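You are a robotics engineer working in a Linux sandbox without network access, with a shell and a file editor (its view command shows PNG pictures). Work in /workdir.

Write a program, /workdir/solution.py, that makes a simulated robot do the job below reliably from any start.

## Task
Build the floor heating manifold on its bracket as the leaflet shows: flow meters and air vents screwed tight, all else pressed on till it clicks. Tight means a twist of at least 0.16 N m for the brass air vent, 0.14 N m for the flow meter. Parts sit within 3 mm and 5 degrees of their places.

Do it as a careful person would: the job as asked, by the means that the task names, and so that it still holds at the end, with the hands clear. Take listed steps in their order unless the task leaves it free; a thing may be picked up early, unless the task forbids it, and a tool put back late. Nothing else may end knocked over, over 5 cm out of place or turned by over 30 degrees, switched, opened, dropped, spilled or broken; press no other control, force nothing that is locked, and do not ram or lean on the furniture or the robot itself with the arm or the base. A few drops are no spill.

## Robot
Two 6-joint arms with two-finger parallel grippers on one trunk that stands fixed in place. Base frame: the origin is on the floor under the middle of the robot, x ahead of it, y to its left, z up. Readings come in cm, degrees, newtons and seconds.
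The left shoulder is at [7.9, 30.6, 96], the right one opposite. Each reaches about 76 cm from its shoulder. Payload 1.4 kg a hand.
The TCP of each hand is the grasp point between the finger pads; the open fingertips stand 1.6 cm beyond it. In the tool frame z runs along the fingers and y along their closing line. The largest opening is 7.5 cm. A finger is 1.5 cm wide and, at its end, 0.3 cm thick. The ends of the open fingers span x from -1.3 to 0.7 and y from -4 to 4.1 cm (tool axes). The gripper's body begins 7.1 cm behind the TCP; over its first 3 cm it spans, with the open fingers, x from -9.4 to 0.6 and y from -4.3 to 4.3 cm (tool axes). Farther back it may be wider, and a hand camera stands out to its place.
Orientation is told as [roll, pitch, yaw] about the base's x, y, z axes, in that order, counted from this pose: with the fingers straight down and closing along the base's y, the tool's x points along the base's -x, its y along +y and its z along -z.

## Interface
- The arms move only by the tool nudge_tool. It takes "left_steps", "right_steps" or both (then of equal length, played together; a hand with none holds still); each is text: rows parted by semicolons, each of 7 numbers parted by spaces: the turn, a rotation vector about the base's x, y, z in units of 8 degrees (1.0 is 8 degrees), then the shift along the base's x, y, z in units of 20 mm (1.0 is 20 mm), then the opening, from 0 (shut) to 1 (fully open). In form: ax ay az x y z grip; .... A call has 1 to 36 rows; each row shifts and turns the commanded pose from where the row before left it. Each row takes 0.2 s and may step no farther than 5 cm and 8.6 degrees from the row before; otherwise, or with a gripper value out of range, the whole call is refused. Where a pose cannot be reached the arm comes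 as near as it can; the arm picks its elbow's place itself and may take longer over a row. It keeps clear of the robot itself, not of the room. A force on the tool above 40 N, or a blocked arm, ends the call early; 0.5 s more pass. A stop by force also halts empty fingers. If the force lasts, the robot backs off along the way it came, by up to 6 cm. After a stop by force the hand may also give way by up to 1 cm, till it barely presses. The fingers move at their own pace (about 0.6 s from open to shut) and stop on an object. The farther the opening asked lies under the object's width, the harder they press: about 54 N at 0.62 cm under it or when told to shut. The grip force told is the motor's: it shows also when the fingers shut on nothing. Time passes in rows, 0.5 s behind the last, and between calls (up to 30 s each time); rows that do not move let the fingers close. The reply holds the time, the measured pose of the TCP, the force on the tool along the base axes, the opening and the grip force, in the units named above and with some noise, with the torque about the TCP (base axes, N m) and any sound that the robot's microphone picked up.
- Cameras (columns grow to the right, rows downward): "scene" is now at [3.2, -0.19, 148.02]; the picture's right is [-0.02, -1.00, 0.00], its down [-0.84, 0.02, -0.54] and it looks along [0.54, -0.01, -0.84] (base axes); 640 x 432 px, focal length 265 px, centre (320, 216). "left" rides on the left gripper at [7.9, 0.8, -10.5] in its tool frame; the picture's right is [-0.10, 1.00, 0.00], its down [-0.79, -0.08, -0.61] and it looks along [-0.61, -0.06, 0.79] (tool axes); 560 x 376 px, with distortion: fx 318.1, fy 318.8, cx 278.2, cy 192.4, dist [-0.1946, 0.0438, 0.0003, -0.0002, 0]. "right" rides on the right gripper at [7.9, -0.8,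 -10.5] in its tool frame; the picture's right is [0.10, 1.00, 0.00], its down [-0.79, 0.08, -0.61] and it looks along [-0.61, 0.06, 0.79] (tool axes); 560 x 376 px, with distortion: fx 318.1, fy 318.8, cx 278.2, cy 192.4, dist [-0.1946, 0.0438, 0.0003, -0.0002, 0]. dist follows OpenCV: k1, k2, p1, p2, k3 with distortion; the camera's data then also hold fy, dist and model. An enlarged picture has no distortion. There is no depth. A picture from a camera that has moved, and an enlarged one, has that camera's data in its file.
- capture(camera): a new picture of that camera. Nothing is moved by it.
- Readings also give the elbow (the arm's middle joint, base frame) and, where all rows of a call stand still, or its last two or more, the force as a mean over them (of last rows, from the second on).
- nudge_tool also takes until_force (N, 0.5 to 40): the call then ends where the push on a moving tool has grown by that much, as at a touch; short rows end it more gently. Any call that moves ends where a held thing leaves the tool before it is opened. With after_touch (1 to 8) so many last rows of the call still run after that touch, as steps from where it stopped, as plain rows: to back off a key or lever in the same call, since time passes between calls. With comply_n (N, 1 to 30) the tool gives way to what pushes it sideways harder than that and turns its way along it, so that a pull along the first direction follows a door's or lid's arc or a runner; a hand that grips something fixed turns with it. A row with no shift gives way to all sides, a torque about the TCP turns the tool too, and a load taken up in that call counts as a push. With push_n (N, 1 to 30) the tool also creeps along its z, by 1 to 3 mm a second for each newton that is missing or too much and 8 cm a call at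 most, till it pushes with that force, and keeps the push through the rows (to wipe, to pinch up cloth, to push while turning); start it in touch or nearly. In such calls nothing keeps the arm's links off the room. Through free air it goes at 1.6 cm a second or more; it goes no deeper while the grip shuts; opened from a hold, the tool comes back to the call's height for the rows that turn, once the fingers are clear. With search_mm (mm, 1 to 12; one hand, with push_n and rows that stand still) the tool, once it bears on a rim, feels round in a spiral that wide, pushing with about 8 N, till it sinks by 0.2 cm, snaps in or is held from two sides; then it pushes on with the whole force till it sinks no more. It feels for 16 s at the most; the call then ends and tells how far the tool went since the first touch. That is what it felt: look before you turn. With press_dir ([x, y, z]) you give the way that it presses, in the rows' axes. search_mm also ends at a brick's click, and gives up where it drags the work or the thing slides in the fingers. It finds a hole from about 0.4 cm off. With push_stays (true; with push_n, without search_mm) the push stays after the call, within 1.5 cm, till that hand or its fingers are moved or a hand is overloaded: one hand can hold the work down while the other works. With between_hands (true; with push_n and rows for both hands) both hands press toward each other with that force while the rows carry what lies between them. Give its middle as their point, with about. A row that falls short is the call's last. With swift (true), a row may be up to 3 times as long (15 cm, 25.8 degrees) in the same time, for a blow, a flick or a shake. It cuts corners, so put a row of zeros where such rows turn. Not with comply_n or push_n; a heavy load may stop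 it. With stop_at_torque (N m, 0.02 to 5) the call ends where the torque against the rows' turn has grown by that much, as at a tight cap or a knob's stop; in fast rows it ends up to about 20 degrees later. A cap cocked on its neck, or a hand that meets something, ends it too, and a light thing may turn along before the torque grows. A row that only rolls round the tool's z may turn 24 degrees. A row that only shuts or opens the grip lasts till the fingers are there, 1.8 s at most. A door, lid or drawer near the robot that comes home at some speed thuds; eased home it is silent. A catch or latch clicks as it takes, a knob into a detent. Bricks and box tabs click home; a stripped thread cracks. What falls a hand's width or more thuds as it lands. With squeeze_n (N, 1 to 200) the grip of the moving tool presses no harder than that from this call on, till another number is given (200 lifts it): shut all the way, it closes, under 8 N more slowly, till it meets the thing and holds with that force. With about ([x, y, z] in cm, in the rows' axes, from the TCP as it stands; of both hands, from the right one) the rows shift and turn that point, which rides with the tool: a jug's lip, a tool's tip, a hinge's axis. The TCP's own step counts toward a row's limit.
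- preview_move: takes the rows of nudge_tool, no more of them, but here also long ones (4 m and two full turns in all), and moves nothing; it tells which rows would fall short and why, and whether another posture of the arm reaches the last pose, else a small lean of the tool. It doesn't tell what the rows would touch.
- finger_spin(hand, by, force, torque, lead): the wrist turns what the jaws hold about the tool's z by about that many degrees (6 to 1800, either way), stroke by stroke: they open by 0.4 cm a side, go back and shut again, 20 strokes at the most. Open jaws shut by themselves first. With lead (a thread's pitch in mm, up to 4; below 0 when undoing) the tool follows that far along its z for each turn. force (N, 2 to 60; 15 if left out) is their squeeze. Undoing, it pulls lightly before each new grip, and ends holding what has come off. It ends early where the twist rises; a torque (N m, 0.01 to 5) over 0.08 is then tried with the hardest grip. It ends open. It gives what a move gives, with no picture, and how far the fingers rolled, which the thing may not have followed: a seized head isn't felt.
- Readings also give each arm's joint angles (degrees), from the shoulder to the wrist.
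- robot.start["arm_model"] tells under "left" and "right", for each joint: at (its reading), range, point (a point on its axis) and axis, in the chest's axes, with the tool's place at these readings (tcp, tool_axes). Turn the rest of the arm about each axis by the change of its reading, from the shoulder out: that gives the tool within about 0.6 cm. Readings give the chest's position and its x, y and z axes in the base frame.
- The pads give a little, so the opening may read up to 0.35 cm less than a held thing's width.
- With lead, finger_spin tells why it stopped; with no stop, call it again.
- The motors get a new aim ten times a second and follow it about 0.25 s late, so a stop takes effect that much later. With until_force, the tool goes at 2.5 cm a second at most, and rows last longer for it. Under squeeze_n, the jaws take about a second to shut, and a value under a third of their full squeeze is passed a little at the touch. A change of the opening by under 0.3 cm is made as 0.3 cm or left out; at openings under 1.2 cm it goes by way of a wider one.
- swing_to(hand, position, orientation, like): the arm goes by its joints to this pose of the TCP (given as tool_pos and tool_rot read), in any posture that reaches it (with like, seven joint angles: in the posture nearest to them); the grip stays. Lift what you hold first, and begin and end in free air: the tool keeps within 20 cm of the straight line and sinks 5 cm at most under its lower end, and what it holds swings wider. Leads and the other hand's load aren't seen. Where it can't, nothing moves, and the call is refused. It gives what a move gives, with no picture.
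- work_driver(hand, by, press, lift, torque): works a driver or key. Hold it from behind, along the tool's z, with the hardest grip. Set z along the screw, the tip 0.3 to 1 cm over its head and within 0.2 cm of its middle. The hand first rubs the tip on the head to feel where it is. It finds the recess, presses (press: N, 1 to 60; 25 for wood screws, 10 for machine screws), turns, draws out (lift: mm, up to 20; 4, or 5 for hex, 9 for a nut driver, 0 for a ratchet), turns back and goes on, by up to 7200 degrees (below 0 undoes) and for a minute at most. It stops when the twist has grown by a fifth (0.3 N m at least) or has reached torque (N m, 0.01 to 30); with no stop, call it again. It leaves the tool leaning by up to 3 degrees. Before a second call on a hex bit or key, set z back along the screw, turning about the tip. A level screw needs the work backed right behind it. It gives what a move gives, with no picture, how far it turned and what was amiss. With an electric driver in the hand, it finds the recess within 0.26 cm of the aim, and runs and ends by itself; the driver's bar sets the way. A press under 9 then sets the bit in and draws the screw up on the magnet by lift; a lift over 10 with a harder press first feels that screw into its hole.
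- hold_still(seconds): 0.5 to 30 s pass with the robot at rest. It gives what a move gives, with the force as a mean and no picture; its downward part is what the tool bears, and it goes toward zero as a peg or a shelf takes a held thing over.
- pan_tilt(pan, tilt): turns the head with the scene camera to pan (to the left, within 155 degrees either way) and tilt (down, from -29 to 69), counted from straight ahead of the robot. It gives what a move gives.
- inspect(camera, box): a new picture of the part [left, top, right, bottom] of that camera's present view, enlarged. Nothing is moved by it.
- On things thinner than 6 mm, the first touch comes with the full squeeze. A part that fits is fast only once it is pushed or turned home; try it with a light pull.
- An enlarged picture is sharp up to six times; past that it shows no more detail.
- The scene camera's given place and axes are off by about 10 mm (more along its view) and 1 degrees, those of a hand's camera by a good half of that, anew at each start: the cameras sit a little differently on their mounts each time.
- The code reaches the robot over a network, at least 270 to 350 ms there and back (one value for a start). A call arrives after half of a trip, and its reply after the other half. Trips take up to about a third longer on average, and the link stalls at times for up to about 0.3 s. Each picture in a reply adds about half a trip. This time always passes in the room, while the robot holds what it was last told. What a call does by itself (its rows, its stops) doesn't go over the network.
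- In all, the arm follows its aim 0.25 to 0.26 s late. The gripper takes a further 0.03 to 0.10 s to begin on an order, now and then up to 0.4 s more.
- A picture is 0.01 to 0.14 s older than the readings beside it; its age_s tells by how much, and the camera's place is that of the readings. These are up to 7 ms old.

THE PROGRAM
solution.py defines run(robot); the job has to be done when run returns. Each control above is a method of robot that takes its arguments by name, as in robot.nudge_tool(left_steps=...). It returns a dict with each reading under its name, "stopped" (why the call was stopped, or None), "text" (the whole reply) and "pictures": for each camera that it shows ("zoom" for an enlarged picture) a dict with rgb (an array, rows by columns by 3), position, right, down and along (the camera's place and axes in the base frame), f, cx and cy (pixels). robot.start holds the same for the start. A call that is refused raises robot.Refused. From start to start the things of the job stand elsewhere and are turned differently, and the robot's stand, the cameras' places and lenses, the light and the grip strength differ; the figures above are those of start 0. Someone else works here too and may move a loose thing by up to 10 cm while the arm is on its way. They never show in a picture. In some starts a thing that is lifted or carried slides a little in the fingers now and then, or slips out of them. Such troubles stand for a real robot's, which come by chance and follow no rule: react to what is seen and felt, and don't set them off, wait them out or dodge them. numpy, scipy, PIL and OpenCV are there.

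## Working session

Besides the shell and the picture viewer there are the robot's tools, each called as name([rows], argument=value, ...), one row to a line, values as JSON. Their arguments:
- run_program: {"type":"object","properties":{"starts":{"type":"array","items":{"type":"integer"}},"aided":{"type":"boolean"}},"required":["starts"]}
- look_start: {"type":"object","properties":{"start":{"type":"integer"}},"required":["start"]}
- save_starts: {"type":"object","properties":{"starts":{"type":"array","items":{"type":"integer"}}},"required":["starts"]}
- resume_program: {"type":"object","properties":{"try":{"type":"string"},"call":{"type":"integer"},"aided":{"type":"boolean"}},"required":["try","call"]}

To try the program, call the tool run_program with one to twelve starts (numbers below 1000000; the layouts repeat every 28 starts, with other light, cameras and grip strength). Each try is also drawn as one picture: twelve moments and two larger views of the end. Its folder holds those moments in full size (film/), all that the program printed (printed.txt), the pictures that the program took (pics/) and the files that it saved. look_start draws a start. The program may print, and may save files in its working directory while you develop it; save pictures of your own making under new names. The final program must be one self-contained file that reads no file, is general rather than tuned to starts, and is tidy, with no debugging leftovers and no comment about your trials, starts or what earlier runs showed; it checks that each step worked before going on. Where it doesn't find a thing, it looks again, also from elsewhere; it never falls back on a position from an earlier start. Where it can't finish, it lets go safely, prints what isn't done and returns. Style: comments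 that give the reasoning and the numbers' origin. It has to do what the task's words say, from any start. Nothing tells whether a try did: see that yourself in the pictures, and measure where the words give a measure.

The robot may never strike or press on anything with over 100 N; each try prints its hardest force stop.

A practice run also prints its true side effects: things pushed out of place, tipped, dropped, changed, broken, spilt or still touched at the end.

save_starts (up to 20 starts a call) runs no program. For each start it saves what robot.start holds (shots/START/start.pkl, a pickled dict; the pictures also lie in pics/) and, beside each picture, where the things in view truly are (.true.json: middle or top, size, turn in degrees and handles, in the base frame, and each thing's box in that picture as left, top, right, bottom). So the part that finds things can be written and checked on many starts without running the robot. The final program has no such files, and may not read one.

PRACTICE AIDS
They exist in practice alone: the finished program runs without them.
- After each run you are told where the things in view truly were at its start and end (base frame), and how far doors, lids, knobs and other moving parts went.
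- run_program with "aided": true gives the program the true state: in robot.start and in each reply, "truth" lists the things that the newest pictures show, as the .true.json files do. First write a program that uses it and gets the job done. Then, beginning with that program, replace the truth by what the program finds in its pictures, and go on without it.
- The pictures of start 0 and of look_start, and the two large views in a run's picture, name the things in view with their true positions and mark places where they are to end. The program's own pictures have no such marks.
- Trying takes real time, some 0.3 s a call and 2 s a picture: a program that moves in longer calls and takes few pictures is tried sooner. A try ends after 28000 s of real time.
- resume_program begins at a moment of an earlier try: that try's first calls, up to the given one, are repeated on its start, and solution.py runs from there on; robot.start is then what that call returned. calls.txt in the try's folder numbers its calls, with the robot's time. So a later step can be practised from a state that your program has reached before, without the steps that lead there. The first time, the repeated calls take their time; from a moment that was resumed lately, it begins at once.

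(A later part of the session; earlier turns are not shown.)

```bash
cd /workdir; cat src/00_base.py src/40_arm.py
```

```text
"""Builds the floor heating manifold on its bracket, in the leaflet's order.

The head's camera finds the bracket and the parts by fitting models of their edges and colours to its pictures. The
joints' readings are some millimetres and degrees off, so each hand learns its true pose from its own camera, with the
bracket as the datum. Every part is looked at before it is gripped, in the fingers, in its hole and once it is mounted.
Push fits are pressed till they click, and threads are turned till the twist stops them. After a mishap the hands let go
and the table is searched anew.

Lengths are in cm, angles in degrees, forces in N; a pose is a 4 x 4 matrix in the base frame, unless told otherwise.
"""
from collections import namedtuple
from contextlib import suppress
from functools import cache
from itertools import product

import cv2
import numpy as np
from scipy.spatial import ConvexHull, cKDTree
from scipy.spatial.transform import Rotation

UP = np.array([0.0, 0.0, 1.0])
FINGERS_DOWN = np.diag([-1.0, 1.0, -1.0])       # the tool's axes at roll = pitch = yaw = 0


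# ----------------------------------------------------------------------------------------------------------- poses

def rot(vector):
    """The rotation by a rotation vector in degrees."""
    return cv2.Rodrigues(np.radians(np.asarray(vector, float)))[0]


def rotvec(R):
    return np.degrees(Rotation.from_matrix(R).as_rotvec())


def pose(position=(0, 0, 0), R=None):
    T = np.eye(4)
    T[:3, 3] = position
    if R is not None:
        T[:3, :3] = R
    return T


def flat(position, yaw=0.0):
    return pose(position, rot([0, 0, yaw]))


def inv(T):
    return pose(-T[:3, :3].T @ T[:3, 3], T[:3, :3].T)


def carry(T, points):
    return np.asarray(points, float) @ T[:3, :3].T + T[:3, 3]


def nudged(T, step, about=None):
    """T turned by step[3:] about a point (its own origin if none is given) and shifted by step[:3]."""
    about = T[:3, 3] if about is None else np.asarray(about, float)
    R = rot(step[3:])
    return pose(about - R @ about + step[:3], R) @ T


def lifted(T, height):
    return pose(height * UP) @ T


def gap(goal, T):
    """The step for nudged() that takes T to goal."""
    return np.r_[goal[:3, 3] - T[:3, 3], rotvec(goal[:3, :3] @ T[:3, :3].T)]


def norm(v):
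    return float(np.linalg.norm(v))


def unit(v):
    return np.asarray(v, float) / np.linalg.norm(v, axis=-1, keepdims=True)


def yaw_of(T):
    return float(np.degrees(np.arctan2(T[1, 0], T[0, 0])))


def lean_of(T):
    return float(np.degrees(np.arccos(np.clip(T[2, 2], -1, 1))))


def wrap(angle):
    return (angle + 180.0) % 360.0 - 180.0


def attitude(azimuth, tilt):
    """Tool axes with a level closing line, the fingers raised by tilt from straight down toward azimuth."""
    return rot([0, 0, azimuth]) @ rot([0, -tilt, 0]) @ FINGERS_DOWN



# -------------------------------------------------------------------- moving an arm, and knowing where it truly is

OPENING = 7.5                                   # the gripper's largest opening
STRAIGHT = 14                                   # the elbow's reading when the arm is stretched out
DRAG = np.array([0.08, 0.35, 0.15, 0.6, 0.55, 0.55])    # degrees that friction keeps each joint behind its aim
SAG = np.array([1, 2, 4, 4.5, 3, 4.5])          # the most that a joint lags in free air, beyond that
STIFFNESS = np.array([230, 330, 310, 11.8, 10, 10])     # N m per radian with which each joint seeks its aim
DROOP = np.array([0, -0.012, 0, -0.04, 0, 0])   # degrees that the hand's weight bends a joint, per cm of lever
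FLEX = np.array([0, 2, 2, 50, 50, 0]) * 1e-4    # the same for a load, per N cm
# What may differ between the read and the true pose, as standard deviations: the joints' zeros, their droop,
# the arm's stand, the hand on its wrist, and a rest that holds only near the posture where it was seen.
ERRORS = np.r_[0.7, 0.7, 0.7, 2.0, 2.0, 2.0, 0, 0.01, 0.01, 0.02, 0.02, 0,
               1.2, 1.2, 0.3, 0.4, 0.4, 1.0, 0.05, 0.05, 0.05, 0.2, 0.2, 0.2, 0.07, 0.07, 0.05, 0.15, 0.15, 0.15]


class Trouble(Exception):
    """A step did not go as meant; the text says what was seen."""


class Shifted(Trouble):
    """A part was plainly seen elsewhere than planned: that needs a new plan, but no new search."""


class Arm:
    """One arm with its hand and camera. Poses given to and by it are true ones, as far as its pictures have told."""

    def __init__(self, robot, side):
        self.robot, self.side, self.reply = robot, side, robot.start
        self.chain = Chain(robot.start['arm_model'][side], np.array(robot.start['chest position']))
        self.aim = self.goal = self.joints()
        self.limits = self.chain.limits + [1, -1]
        self.limits[2, 0] = STRAIGHT + 1
        self.bias, self.way = np.zeros(6), np.zeros(6)      # how far each joint is aimed off, and its way of late
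        self.sag = np.zeros(6)                  # the part of the bias that long moves through free air agree on
        self.opening, self.squeeze = min(self.width(), OPENING), 200
        self.first_view = View(robot.start['pictures'][side])
        self.told_mount = inv(self.chain.forward(self.aim)) @ self.first_view.read
        self.mount = camera_mount(side)
        self.held, self.hold = None, None      # the thing in the fingers, and its pose in the tool's frame
        self.heard = ''                         # the sounds during its moves, since this was last cleared
        self.load = 0.0                         # the weight that hangs on the fingers (N)
        self.snags = []                         # the poses at which something has stopped it
        self.lost = False                       # since a stop, it is not known just where its command is
        self.errors, self.cov, self.seen_at = np.zeros(len(ERRORS)), np.diag(ERRORS ** 2), self.aim

    # ---- readings

    def joints(self):
        """The joint angles, which are read to 0.1 degree, refined by the TCP, which is read to 0.1 mm."""
        q = np.array(self.reply[self.side + '_joint angles'])[self.chain.moving]
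        at = self.chain.forward(q)[:3, 3]
        return q + np.degrees(np.linalg.pinv(self.chain.levers(q, at)[:, :3].T)
                              @ (self.reply[self.side + '_tool_pos'] - at))

    def width(self):
        return self.reply[self.side + '_gripper_width']

    def force(self):
        return np.array(self.reply.get(self.side + '_mean force', self.reply[self.side + '_force']))

    def bears(self):
        """Whether the hand rests on something: the joints' friction feigns less upward force than this."""
        return self.force()[2] > 8

    def listen(self, reply):
        self.heard += ' '.join(line for line in reply['text'].split('\n') if line.startswith('heard'))
        return reply

    def clicked(self):
        return 'snap' in self.heard or 'click' in self.heard

    def here(self):
        return self.pose_at(self.joints())

    # ---- the true pose: a Kalman filter over ERRORS, fed by pictures of things that stand fixed

    def fading(self, q):
        """How much of each error carries over from the last picture's posture to q."""
        return np.r_[np.ones(len(ERRORS) - 6), np.full(6, np.exp(-norm(q - self.seen_at) / 60))]

    def pose_at(self, q, errors=None):
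        zeros, droop, stand, wrist, rest = (self.errors * self.fading(q) if errors is None else errors).reshape(5, 6)
        T, points, axes = self.chain.frames(q)
        levers = np.cross(axes, carry(T, [-3, 0, -13]) - points)[:, 2]      # of the hand's centre of mass
        bend = (DROOP + droop) * levers - self.load * FLEX * np.cross(axes, T[:3, 3] - points)[:, 2]
        T = nudged(self.chain.forward(q + zeros + bend), stand, (55, 0, 80))
        return nudged(T @ nudged(np.eye(4), wrist), rest)

    def joints_for(self, T, rounds=3):
        """The joint readings at which the tool truly is at T, or as near to it as the arm stretches."""
        q = self.chain.inverse(T)
        for _ in range(rounds):
            q = self.chain.inverse(T @ inv(self.pose_at(q)) @ self.chain.forward(q))
        return q

    def outlook(self, q):
        """The errors carried over to q, their covariance, and how the pose depends on them."""
        fading = self.fading(q)
        errors = self.errors * fading
        cov = self.cov * np.outer(fading, fading) + np.diag(ERRORS ** 2 * (1 - fading ** 2))
        T = self.pose_at(q, errors)
        slopes = np.array([gap(self.pose_at(q, errors + step), T) for step in 1e-3 * np.eye(len(errors))]).T / 1e-3
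        return errors, cov, slopes

    def doubt(self, q):
        """The standard deviations of the true pose at q."""
        _, cov, slopes = self.outlook(q)
        return np.sqrt(np.diag(slopes @ cov @ slopes.T))

    def learn(self, q, T, noise):
        """Takes in that the tool was seen at T, with this covariance, when the joints read q."""
        errors, cov, slopes = self.outlook(q)
        gain = cov @ slopes.T @ np.linalg.inv(slopes @ cov @ slopes.T + noise)
        self.errors = errors + gain @ gap(T, self.pose_at(q, errors))
        self.cov, self.seen_at = cov - gain @ slopes @ cov, q

    def look(self, thing=None):
        """A picture of the hand's camera, enlarged round a thing if one is given, and the joint readings at it."""
        if thing:
            seen = carry(inv(self.here() @ self.mount) @ thing.pose, thing.shape.middle())
            box = self.first_view.box_round(seen, 1.5 * (thing.shape.size() + 2))
            picture = self.listen(self.robot.inspect(camera=self.side, box=box))['pictures']['zoom']
        else:
            picture = self.listen(self.robot.capture(camera=self.side))['pictures'][self.side]
        view = View(picture)
        return view, self.chain.inverse(view.read @ inv(self.told_mount))

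    # ---- moving

    def send(self, aims, rest=0, **options):
        """Commands these joint angles, a row each, and then so many rows of rest."""
        rows, T = [], self.chain.forward(self.aim)
        for aim in aims:
            step = gap(self.chain.forward(aim), T)
            parts = int(max(norm(step[:3]) / 4.9, norm(step[3:]) / 8.5)) + 1       # a row's limits
            rows += [np.r_[step[3:] / 8, step[:3] / 2] / parts] * parts
            self.aim, T = aim, self.chain.forward(aim)
        rows = [' '.join('%.5f' % v for v in (*row, self.opening / OPENING)) for row in rows + [np.zeros(6)] * rest]
        for i in range(0, len(rows), 36):
            try:
                steps = {self.side + '_steps': ';'.join(rows[i:i + 36])}
                self.reply = self.listen(self.robot.nudge_tool(**steps, squeeze_n=self.squeeze, **options))
                short = 'out of reach' in self.reply['text']
                stopped = self.reply['stopped'] or (aims and short and 'fell short of a row')
                self.lost = self.lost or short
            except self.robot.Refused as refusal:
                stopped = 'refused: %s' % refusal
            if stopped:
                self.goal, self.lost = self.joints(), True
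                self.snags += [self.here()] if 'force' in stopped or 'blocked' in stopped else []
                raise Trouble('%s arm %s' % (self.side, stopped))
        if self.held and self.width() < 1:      # the thinnest grip is 1.6 cm wide
            raise Trouble('the %s has left the fingers' % self.held.name)

    def jump(self, q):
        """Commands these joint angles outright, not as a step from the last command."""
        T, like = self.chain.forward(q), np.zeros(len(self.reply[self.side + '_joint angles']))
        like[self.chain.moving] = q
        angles = Rotation.from_matrix(T[:3, :3] @ FINGERS_DOWN.T).as_euler('xyz', degrees=True)
        with suppress(self.robot.Refused):
            self.reply = self.listen(self.robot.swing_to(
                hand=self.side, position=T[:3, 3].tolist(), orientation=angles.tolist(), like=like.tolist()))
            self.lost = bool(self.reply['stopped'])
        self.aim = self.goal = self.joints() if self.lost else q
        self.bias, self.way = np.zeros(6), np.zeros(6)

    def follow(self, path, push=(0, 0, 0), rest=2, **options):
        """Leads the joints along path, aiming ahead by their drag, and by what makes the tool push (N) at the end."""
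        if self.lost:
            # A stop puts the command where the tool was, but that springs on by some degrees before it is read.
            self.jump(self.joints())
        aims = []
        for end in path:
            # Near the stretch the hand strays up to 2 cm from its readings, unless the elbow moves the slower the
            # straighter it is: 8 degrees a row when bent by 45, and 2 when bent by 22.
            bends = np.maximum(np.array([self.goal[2], end[2]]) - STRAIGHT, 10)
            for q in np.linspace(self.goal, end, int(250 * np.ptp(1 / bends)) + 2)[1:]:
                self.way = np.clip(self.way + (q - self.goal) / 0.04, -1, 1)
                self.goal = q
                aim = q + self.bias + DRAG * self.way + self.strain(q, self.load * UP + push)
                aims.append(np.clip(aim, *self.limits.T))
        self.send(aims, rest, **options)

    def strain(self, q, force):
        """How far beyond q the joints must aim for the fingertips to exert this force (N)."""
        levers = self.chain.levers(q, carry(self.chain.forward(q), [0, 0, 1]))[:, :3] / 100
        return np.degrees(levers @ force / STIFFNESS)

    def paced(self, path_at, pace):
        """Rows along a path given from 0 to 1, with at most pace cm or twice that in degrees, easing in and out."""
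        marks = [self.chain.forward(path_at(s)) for s in np.linspace(0, 1, 5)]
        length = sum(max(norm(step[:3]), norm(step[3:]) / 2) for step in map(gap, marks[1:], marks))
        count = int(1.4 * length / pace) + 1
        share = np.arange(1, count + 1) / count
        return [path_at(s) for s in share - 0.4 * np.sin(2 * np.pi * share) / (2 * np.pi)]

    def within_reach(self, T):
        """The joint angles for T. At the end of its reach the hand may nod about its fingertips by a few degrees."""
        for nod in sorted(np.arange(-6, 6.1, 0.5), key=abs):
            q = self.joints_for(T @ nudged(np.eye(4), np.r_[0, 0, 0, 0, nod, 0], [0, 0, 1]))
            if q[2] > STRAIGHT + 4 and np.all(q > self.limits[:, 0]) and np.all(q < self.limits[:, 1]):
                return q
        raise Trouble('%s arm cannot reach %s' % (self.side, T[:3, 3].round(1)))

    def straight(self, goal, pace=2.0, start=None):
        """Joint angles for rows along the straight line to the goal."""
        start = self.pose_at(self.goal) if start is None else start
        step = gap(goal, start)
        return self.paced(lambda s: self.within_reach(nudged(start, s * step)), pace)

    def toward(self, goal, pace=2.0):
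        """The same, but only as far as the arm reaches."""
        start = self.pose_at(self.goal)
        for share in (1, 0.75, 0.5, 0.25):
            with suppress(Trouble):
                return self.straight(nudged(start, share * gap(goal, start)), pace)
        return []

    def swing(self, start, end, pace):
        """Joint angles for rows that turn the wrist's joints evenly. The others lead the TCP on an even spiral round
        the shoulder, which keeps it as far from the robot's body as the ends are."""
        base = self.chain.points[0]
        first, last = (self.chain.forward(q)[:3, 3] - base for q in (start, end))
        turn = turn_about(UP, first, last) * UP

        def at(share):
            q = start + share * (end - start)
            target = base + rot(share * turn) @ ((1 - share) * first + share * rot(-turn) @ last)
            for _ in range(3):
                tcp = self.chain.forward(q)[:3, 3]
                q[:3] += np.degrees(np.linalg.solve(self.chain.levers(q, tcp)[:3, :3].T, target - tcp))
                q[2] = max(q[2], min(start[2], end[2], STRAIGHT + 15))
            return q

        return self.paced(at, pace)

    def move(self, path, rest=2):
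        """Follows a path through free air. About half of what the joints then lack is sag, and is aimed off."""
        self.follow(path, rest=rest)
        if rest:
            q = self.joints()
            self.bias, self.goal = np.clip(self.bias + 0.45 * (self.goal - q), -SAG, SAG), q

    def hand(self, opening, squeeze=200):
        self.opening, self.squeeze = opening, squeeze
        self.send([], rest=1)
```

```bash
cd /workdir; cat src/50_cell.py src/55_survey.py
```

```text
# ------------------------------------------------------------------------------------------ the robot at its table

TABLE_TOP, TRUNK = Thing('table', flat([55, 0, TABLE])), Thing('trunk', pose())
PARKED = {'left': pose([28, 44, 100], attitude(30, 10)), 'right': pose([25, -48, 100], attitude(-40, 10))}


class Cell:
    """The arms and the known things: what the hands' cameras tell of them, and moves that keep clear."""

    def __init__(self, robot):
        self.robot, self.things = robot, []
        self.arms = {side: Arm(robot, side) for side in ('left', 'right')}

    def note(self, *words):
        pass

    def named(self, name, fixed=False):
        return [thing for thing in self.things if thing.name == name and thing.fixed == fixed]

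    def obstacles(self, *but):
        return [TABLE_TOP, TRUNK] + [thing for thing in self.things if thing not in but]

    # ---- the hands' cameras

    def covers(self, arm, T, but, width=None):
        """All that may hide a thing from the camera of a hand at T."""
        to_camera = inv(T @ arm.mount)
        covers = [(finger_shape(width or arm.width()), inv(arm.mount), 0.1)]
        if arm.held and arm.held is not but:
            covers.append((arm.held.shape, inv(arm.mount) @ arm.hold, 0.1))
        return covers + [(thing.shape, to_camera @ thing.pose, 0.0 if thing.fixed or thing.shape.slab else 0.1)
                         for thing in self.things if thing not in (but, arm.held)]

    def see_hand(self, arm, view, q, give=0.0):
        """The hand's true pose by the fixed things in its picture, and its covariance; None if they don't show.
        give is how far (cm) contact may have bent the arm."""
        def fit_from(T, sigma):
            fit = Fit([Sight(view, thing.shape, lambda x, P=thing.pose: inv(nudged(T, x) @ arm.mount) @ P,
                             lambda x, thing=thing: self.covers(arm, nudged(T, x), thing))
                       for thing in self.things if thing.fixed and thing is not arm.held], sigma)
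            return fit, nudged(T, fit.x)

        sigma = np.hypot(1.5 * arm.doubt(q), give * np.array([1, 1, 1, 3, 3, 3]))
        (fit, T), unsure = fit_from(arm.pose_at(q), sigma), sigma[:3].max() > 1
        # Over a wide doubt the search is coarse and may settle on wrong edges: it starts anew all round its best fit.
        for step in 2 * [np.zeros(6), *np.diag(sigma), *np.diag(-sigma)] if unsure else ():
            fit, T = max((fit, T), fit_from(nudged(T, step), 0.7 * sigma), key=lambda found: found[0].support)
        self.note('  hand', fit.support, fit.count, gap(T, arm.pose_at(q)), 'UNSURE' if unsure else '')
        # In plain view a true fit finds over two thirds of the edges, and a false one about half.
        return (T, fit.cov) if fit.support > (0.62 if unsure else 0.38) and fit.count > 60 else None

    def locate_hand(self, arm, view, q):
        """Learns the pose of a hand in free air. Tells whether the picture showed it."""
        seen = self.see_hand(arm, view, q)
        if seen:
            arm.learn(q, seen[0], 4 * seen[1] + np.diag([0.02, 0.02, 0.02, 0.05, 0.05, 0.05]) ** 2)
        return bool(seen)

    def fit_thing(self, arm, view, q, thing, P, play):
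        """Fits a loose thing, up to play off pose P, together with the hand. Gives the fit and the thing's pose."""
        T, middle, free = arm.pose_at(q), thing.shape.middle(P), 0.01 if thing.level else min(play, 0.5)
        spin = 3 * play if thing.shape.large() else 10 * free
        fit = Fit([Sight(view, thing.shape, lambda x: inv(nudged(T, x[:6]) @ arm.mount) @ nudged(P, x[6:], middle),
                         self.covers(arm, T, thing))],
                  np.r_[1.5 * arm.doubt(q), play, play, free, 10 * free, 10 * free, spin])
        return fit, nudged(P, fit.x[6:], middle)

    def locate_thing(self, arm, view, q, thing, play):
        """Learns where a loose thing is. It should be within play of its noted place, but may have been moved, and
        then some of its edges still fit there: so it is always sought farther off too. If its height is known, that
        tells the hand's."""
        if not thing.level:
            self.locate_hand(arm, view, q)
        if room(thing.pose[None, :3, 3], [other for other in self.things if other.fixed]) < -0.1:
            play /= 4                           # it stands in a hole
        fit, fitted = self.fit_thing(arm, view, q, thing, thing.pose, play)
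        others = [other for other in self.things if other is not thing and other.name in GRIPS]
        for wider in (3 * play, 7 * play):
            _, rough = self.fit_thing(arm, view, q, thing, thing.pose, wider)
            rival, P = self.fit_thing(arm, view, q, thing, rough, play)
            # Its neighbours look just like it, and a few edges fit anywhere.
            if (rival.support > fit.support + 0.03 and rival.count > 0.6 * fit.count
                    and all(norm(other.middle() - thing.shape.middle(P)) > 2 for other in others)):
                fit, fitted = rival, P
        self.note('  thing', thing.name, fit.support, fit.count, gap(fitted, thing.pose))
        if fit.support < 0.45 or fit.count < 20:
            raise Trouble('the %s is not where it was' % thing.name)
        T = nudged(arm.pose_at(q), fit.x[:6])
        if thing.level:
            arm.learn(q, T, 4 * fit.cov[:6, :6] + np.diag([0.05, 0.05, 0.03, 0.2, 0.2, 0.2]) ** 2)
        seen = arm.pose_at(q) @ inv(T) @ fitted
        thing.pose = pose(seen[:3, 3], fitted[:3, :3]) if thing.level else seen

    def check_hold(self, arm, view, q):
        """The fingers hide a part's flanks, which tell its distance and its lean. So its pose in them is measured anew
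        only where that fits plainly better, and the more so if it seems to have pivoted."""
        hold = arm.hold
        sights = [Sight(view, arm.held.shape, lambda x: inv(arm.mount) @ nudged(hold, x, TOE),
                        self.covers(arm, arm.pose_at(q), arm.held))]
        stays = Fit(sights, [0.02, 0.02, 0.02, 0.2, 0.2, 0.2], search=False)
        fits = [(0.06, Fit(sights, [0.2, 0.05, 0.2, 1, 0.3, 1])), (0.15, Fit(sights, [0.2, 0.05, 0.2, 1, 3, 1]))]
        if max(fit.support for _, fit in fits) < 0.55:
            fits.append((0.2, Fit(sights, [0.5, 0.05, 0.5, 2, 10, 2])))
        handicap, slid = max(fits, key=lambda pair: pair[1].support - pair[0])
        moved = slid.support > max(stays.support + handicap, 0.45)
        self.note('  held', stays.support, slid.support, 'SLID' if moved else '', slid.x)
        arm.hold = nudged(hold, slid.x if moved else stays.x * [0, 1, 0, 1, 0, 1], TOE)

    def calibrate_mount(self, arm):
        """The fingers show where the camera truly sits on the hand."""
        fingers = Sight(arm.first_view, finger_shape(arm.width()), lambda x: nudged(inv(arm.mount), x))
        fit = Fit([fingers], [0.5] * 3 + [0.6] * 3)             # the scatter that the robot's description gives
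        arm.mount = inv(nudged(inv(arm.mount), fit.x))
        self.note('mount', fit.support, fit.x)

    def calibrate(self, arm, bracket):
        """Three looks at the bracket in differing postures tell most of the arm's errors."""
        side = 1 if arm.side == 'left' else -1
        views = (-8, 10, 17, 30, 35), (-3, 9, 16, 65, 52), (2, 2, 17, 5, 55)
        good = 0
        for x, y, z, azimuth, tilt in 3 * views:
            self.travel(arm, bracket @ pose([x, side * y, z], attitude(-side * azimuth, tilt)))
            good += self.locate_hand(arm, *arm.look())
            if good == len(views):
                return
        raise Trouble('the %s hand\'s camera does not find the bracket' % arm.side)

    # ---- moves that keep clear

    def clearance(self, arm, T, but=None, width=None):
        """How far the hand at T and what it holds stay from everything else."""
        points = list(hand_points(arm, width or (arm.width() if arm.held else arm.opening)))
        if arm.held:
            points.append(carry(arm.hold, arm.held.shape.hull()))
        things = self.obstacles(arm.held, but)
        return min(room(carry(T, np.vstack(points)), things), wrist_room(arm, T, things))

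    def standoff(self, arm, T, but=None):
        """A pose some 5 cm from T with a clear way to it: back along the fingers, or as much steeper as is needed."""
        def free(share):
            way = share * UP - (1 - share) * T[:3, 2]
            poses = [pose(length * unit(way)) @ T for length in (2.5, 4, 5.5)]
            return min(ease(arm, poses[-1]) / 2, 1.2, *(self.clearance(arm, P, but) for P in poses)), poses[-1]

        return max(map(free, (0, 0.25, 0.5, 0.75)), key=lambda option: option[0])[1]

    def raised(self, arm, T, height):
        """T at this height at least, drawn back toward the shoulder as far as reach demands."""
        back = unit(np.r_[arm.chain.points[0, :2] - T[:2, 3], 0])
        for pull in range(12):
            higher = pose(pull * back + max(height - T[2, 3], 0) * UP) @ T
            if ease(arm, higher) > 3:
                return higher
        return T

    def route(self, arm, first, goal):
        """Joint angles for rows from first to the goal, which rise as far as is needed to pass 2 cm clear of all."""
        start, end = arm.pose_at(first), arm.within_reach(goal)
        margin = min(2.0, self.clearance(arm, start) - 0.1, self.clearance(arm, goal) - 0.1)
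        for height in min(start[2, 3], goal[2, 3]) + np.array([0, 1.5, 3, 4.5, 6, 8, 10, 13, 16, 20]):
            highs = [arm.within_reach(self.raised(arm, T, height)) for T in (start, goal) if T[2, 3] < height]
            stops = [first, *highs, end]
            legs = list(zip(stops, stops[1:]))
            if all(self.clearance(arm, arm.pose_at(q)) > margin for a, b in legs for q in arm.swing(a, b, 1.5)):
                break
        return [q for a, b in legs for q in arm.swing(a, b, 2.5 if arm.held else 4.0)]

    def travel(self, arm, goal, rest=3):
        """Goes anywhere. What the arm has aimed off since its last long move may stem from a touch, and is dropped."""
        path, arm.bias = self.route(arm, arm.goal, goal), arm.sag
        arm.move(path, rest)
        arm.sag = (arm.sag + arm.bias) / 2

    def park(self, arm):
        try:
            if norm(gap(arm.pose_at(arm.goal), PARKED[arm.side])[:3]) > 5:
                self.travel(arm, PARKED[arm.side], rest=0)
        except Trouble:
            # If its own body is in the way, the robot can find a way round; but that heeds nothing on the table.
            if arm.held or room(arm.here()[None, :3, 3], [TABLE_TOP] + self.things, 12) < 12:
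                raise
            arm.jump(arm.within_reach(PARKED[arm.side]))

    def make_way_for(self, arm):
        for other in self.arms.values():
            if other is not arm:
                self.park(other)


# ------------------------------------------------------------------------------------ finding what is on the table

# For each kind of thing, their number, and how high its origin stands above the table as delivered: on the bars'
# rest, or sunk in the drilled block. The plainest to see come first.
KIT = {'blue bar': (1, RIBS), 'red bar': (1, RIBS), 'block': (1, 0),
       'blue thermometer': (1, 0.2), 'red thermometer': (1, 0.2),
       'valve head': (3, 0), 'air vent': (2, 1.4), 'collar': (3, 0), 'flow meter': (3, 1.4)}
SURE, LIKELY, FAINT = 0.5, 0.38, 0.2            # merits: things in plain view have 0.5 to 0.9, chance fits up to 0.45
ZONES = ((52, 24, TABLE), (52, -5, TABLE), (52, -34, TABLE))    # the middles of three pictures that cover the table


class Surveyor(Cell):
    """Finds things with the head's camera, and makes sure of the doubtful ones with a hand's."""

    def head_shot(self, point, width):
        """An enlarged picture round a point, about so many cm wide there."""
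        box = self.scene.box_round(carry(inv(self.head), point), width)
        return Shot(View(self.robot.inspect(camera='scene', box=box)['pictures']['zoom']), self.head, self.cast)

    def find_bracket(self):
        """The bracket on the level table is the datum: the head camera's pose is corrected to agree with it."""
        shape = SHAPES['bracket']
        rests = [centred(shape, rot([0, 0, yaw]), (TABLE + shape.heart()[2]) * UP) for yaw in range(-40, 41, 4)]
        for pan, y in ((-5, 0), (-5, 25), (-5, -25), (15, 30), (-25, -30)):
            self.robot.pan_tilt(pan=pan, tilt=55)
            self.scene = View(self.robot.capture(camera='scene')['pictures']['scene'])
            self.head = self.scene.read
            self.cast = self.scene.rgb.reshape(-1, 3).mean(0)           # a room is grey on the whole
            shot = self.head_shot([55, y, TABLE], 62)
            found = shot.best(shape, shot.sweep(shape, rests), 3, [0.6, 0.6, 0.6, 0.5, 0.5, 3])
            self.note('bracket', [f[0] for f in found])
            if found and found[0][0] > LIKELY:
                break
        else:
            raise Trouble('the bracket is not in sight')
        _, seen = self.head_shot(shape.middle(found[0][1]), 40).judge(shape, found[0][1], [1, 1, 1, 0.7, 0.7, 1])
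        bracket = Thing('bracket', flat([*seen[:2, 3], TABLE], yaw_of(seen)))
        bracket.fixed = True
        self.head = bracket.pose @ inv(seen) @ self.head
        self.things, self.first_shots = [bracket], None
        return bracket.pose

    def occupant(self, name, seat, heights):
        """The part that stands in this seat at one of these heights, or None."""
        shape = SHAPES[name]
        shot = self.head_shot(shape.middle(seat), 44 if shape.large() else 22)
        shot.explain([thing for thing in self.things if thing.fixed], masked=False)
        merit, T = max((shot.judge(shape, lifted(seat, height), [0.15, 0.15, 0.3, 3, 3, 1]) for height in heights),
                       key=lambda found: found[0])
        self.note('occupant', name, merit, gap(T, seat))
        return Thing(name, T) if merit > LIKELY else None

    def missing(self, name):
        return KIT[name][0] - sum(thing.name == name for thing in self.things)

    def candidates(self, shots, name, rests, sigma):
        """Where things of this kind may be that are not known yet, as (merit, name, pose, shot), the best first."""
        shape, count = SHAPES[name], 2 * self.missing(name) + 4
        found = [(merit, name, T, shot) for shot in shots
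                 for merit, T in shot.explain(self.things).best(shape, shot.sweep(shape, rests), count, sigma)]
        return sorted(found, key=lambda candidate: -candidate[0])

    def vacant(self, thing):
        """Whether no known thing is where this one seems to be. Parts may stand in the slabs or seem to."""
        others = [other for other in self.things if thing.shape.slab or not other.shape.slab]
        points = carry(thing.pose, thing.shape.hull() / 2) if thing.shape.slab else thing.middle()[None]
        return room(points, others) > 0.3

    def find_upright(self, shots, name, level):
        """Adds the things of a kind that plainly stand as they were delivered."""
        shape = SHAPES[name]
        yaws = range(-45, 46, 3) if shape.slab else range(30, 151, 3) if shape.large() else [0]
        rests = [centred(shape, rot([0, 0, yaw]), (TABLE + KIT[name][1] + shape.heart()[2]) * UP) for yaw in yaws]
        for merit, _, T, _ in self.candidates(shots, name, rests, [0.3, 0.3, 0.05, 0.3, 0.3, 2]):
            thing = Thing(name, flat([*T[:2, 3], TABLE + KIT[name][1]], yaw_of(T)), level)
            if merit > (SURE if shape.large() else LIKELY) and self.missing(name) and self.vacant(thing):
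                self.things.append(thing)
                self.note('found', name, merit, T[:2, 3], yaw_of(T))

    def go_to_see(self, thing):
        """Takes a hand to where its camera sees the most of a thing. Gives that arm, or None if none gets there."""
        views = []
        for arm, turn, tilt, distance in product(self.arms.values(), range(-50, 51, 25), (5, 20, 35), (10, 14, 19)):
            ahead = thing.middle() - arm.chain.points[0]
            R = attitude(np.degrees(np.arctan2(ahead[1], ahead[0])) + turn, tilt)
            T = pose(thing.middle() - distance * R @ arm.mount[:3, 2], R)
            if ease(arm, T) > 5 and self.clearance(arm, T, width=OPENING) > 2.5:
                covers = self.covers(arm, T, thing, OPENING)
                seen = Trace(arm.first_view, thing.shape, inv(T @ arm.mount) @ thing.pose, covers).votes.sum()
                views.append((seen * (1 - 0.002 * abs(turn)), arm, T))
        _, arm, T = max(views, key=lambda view: view[0], default=(0, None, None))
        if arm:
            self.make_way_for(arm)
            arm.opening = OPENING
            self.travel(arm, T)
        return arm

    def hand_shot(self, thing):
        """A shot of a thing from close by, with the camera's colours matched to the head's on the bare table."""
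        arm = self.go_to_see(thing)
        if arm is None:
            return None
        view, q = arm.look()
        self.locate_hand(arm, view, q)
        camera = arm.pose_at(q) @ arm.mount
        shot = Shot(view, camera, self.cast, [Thing('fingers', arm.pose_at(q), shape=finger_shape(arm.width()))])
        table = shot.explain(self.things).colour_at(self.bare)
        if table is not None:
            shot.colours = colour_maps(view, self.cast * table / self.green)
        return shot

    def examine(self, far, name, T):
        """One picture tells neither how far off a part is nor how it points: a hand's adds that, or refutes it."""
        shape = SHAPES[name]
        near = self.hand_shot(Thing(name, T))
        if near is None:
            return
        heart, ticks = carry(T, shape.heart()), np.arange(-3, 4) * 0.3
        sideways = lattice(ticks, ticks)
        along = np.arange(-4, 4.1, 0.35)[:, None] * unit(heart - far.camera[:3, 3])
        along = (lattice(ticks[1:-1], ticks[1:-1])[:, None] + along).reshape(-1, 3)
        guesses = []
        for R in attitudes(shape):
            for first, P in far.guesses(shape, [centred(shape, R, heart)], sideways):
                guesses += [(first * second, Q) for second, Q in near.guesses(shape, [P], along)]
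        found = [(merit * far.judge(shape, P, [0.3, 0.3, 0, 1, 1, 1])[0], merit, P)
                 for merit, P in near.best(shape, guesses, 8, [0.3, 0.3, 0.6, 6, 6, 6], alike=6)]
        both, merit, T = max(found, key=lambda fit: fit[0], default=(0, 0, T))
        self.note('examined', name, both, merit, shape.middle(T), lean_of(T), [(round(f[0], 2), round(lean_of(f[2]))) for f in found])
        thing = Thing(name, T if shape.large() else spun(T))
        # The leaflet's drawings fit about half as well as a part in each picture, and a quarter as well in both.
        if merit > LIKELY - 0.05 and (both > 0.17 or merit > SURE + 0.05) and self.vacant(thing):
            # It must rest on something: what is left of a gap or an overlap is the cameras' error.
            over = room(carry(T, shape.hull()), [other for other in self.obstacles() if other.shape.slab])
            thing.pose = lifted(thing.pose, -over * (abs(over) < 0.6))
            self.things.append(thing)

    def search(self, shots):
        """Looks for the missing parts in these shots, however they lie, and examines the likeliest places."""
        found, tried = [], []
        for name in filter(self.missing, KIT):
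            shape = SHAPES[name]
            rests = [centred(shape, R, (TABLE + (5 if shape.large() else 2.5)) * UP) for R in attitudes(shape)]
            found += [] if shape.slab else self.candidates(shots, name, rests, [0.3, 0.3, 0.3, 6, 6, 6])
        for _, name, T, shot in sorted(found, key=lambda candidate: -candidate[0]):
            places = [place for kind, place in tried if kind == name]
            if self.missing(name) and len(places) < 3 + self.missing(name) and all(
                    norm(SHAPES[name].middle(T) - place) > 2.5 for place in places):
                merit, T = shot.explain(self.things).judge(SHAPES[name], T, [0.1, 0.1, 0, 1, 1, 1])
                self.note('candidate', name, merit, SHAPES[name].middle(T), lean_of(T))
                if merit > SURE and SHAPES[name].large():       # its length tells how far off it is
                    self.things.append(Thing(name, T))
                elif merit > FAINT:
                    tried.append((name, SHAPES[name].middle(T)))
                    self.examine(shot, name, T)

    def survey(self, wanted=None):
        """Drops the loose things that are no longer seen where they were, and finds all that are missing. If that
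        leaves no part of the wanted kind, the hands look over the table too."""
        for arm in self.arms.values():
            self.park(arm)
        shots, first = [self.head_shot(zone, 58) for zone in ZONES], self.first_shots is None
        for thing in [thing for thing in self.things if thing.name in KIT and not (thing.fixed or thing.caught)]:
            shot = max(shots, key=lambda shot: shot.margin(thing.middle()))
            shot.explain([other for other in self.things if other is not thing], masked=False)
            merit, T = shot.judge(thing.shape, thing.pose, [0.25, 0.25, 0, 1, 1, 1])
            if merit < (SURE if thing.shape.large() else LIKELY):
                self.things.remove(thing)
                self.note('gone', thing.name, merit, thing.pose[:2, 3])
            elif thing.level:
                thing.pose = flat([*T[:2, 3], thing.pose[2, 3]], yaw_of(T))
        for name in filter(self.missing, KIT):
            if first or SHAPES[name].large():
                self.find_upright(shots, name, level=first or SHAPES[name].slab)
        bars = self.named('blue bar') + self.named('red bar')
        if first and len(bars) == 2:            # their rest lies under them, for the most part hidden
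            between = (bars[0].pose + bars[1].pose)[:2, 3] / 2
            self.things.append(Thing('rest', flat([*between, TABLE], yaw_of(bars[0].pose))))
        spots = lattice(*map(np.arange, *REACH)) + TABLE * UP
        bare = np.max([shot.explain(self.things).bare(spots) for shot in shots], axis=0) > 0.5
        self.bare, self.leeway = spots[bare], cKDTree(spots[~bare]).query(spots[bare])[0]
        self.green = shots[1].colour_at(self.bare)
        for shot, earlier in zip(shots, self.first_shots or ()):
            shot.discount(earlier)
        self.search(shots)
        self.first_shots = self.first_shots or [shot.explain(self.things) for shot in shots]
        for zone in ZONES:
            if wanted and not self.named(wanted):
                self.search(list(filter(None, [self.hand_shot(Thing(wanted, pose(zone) @ pose([5, 0, 3])))])))
```

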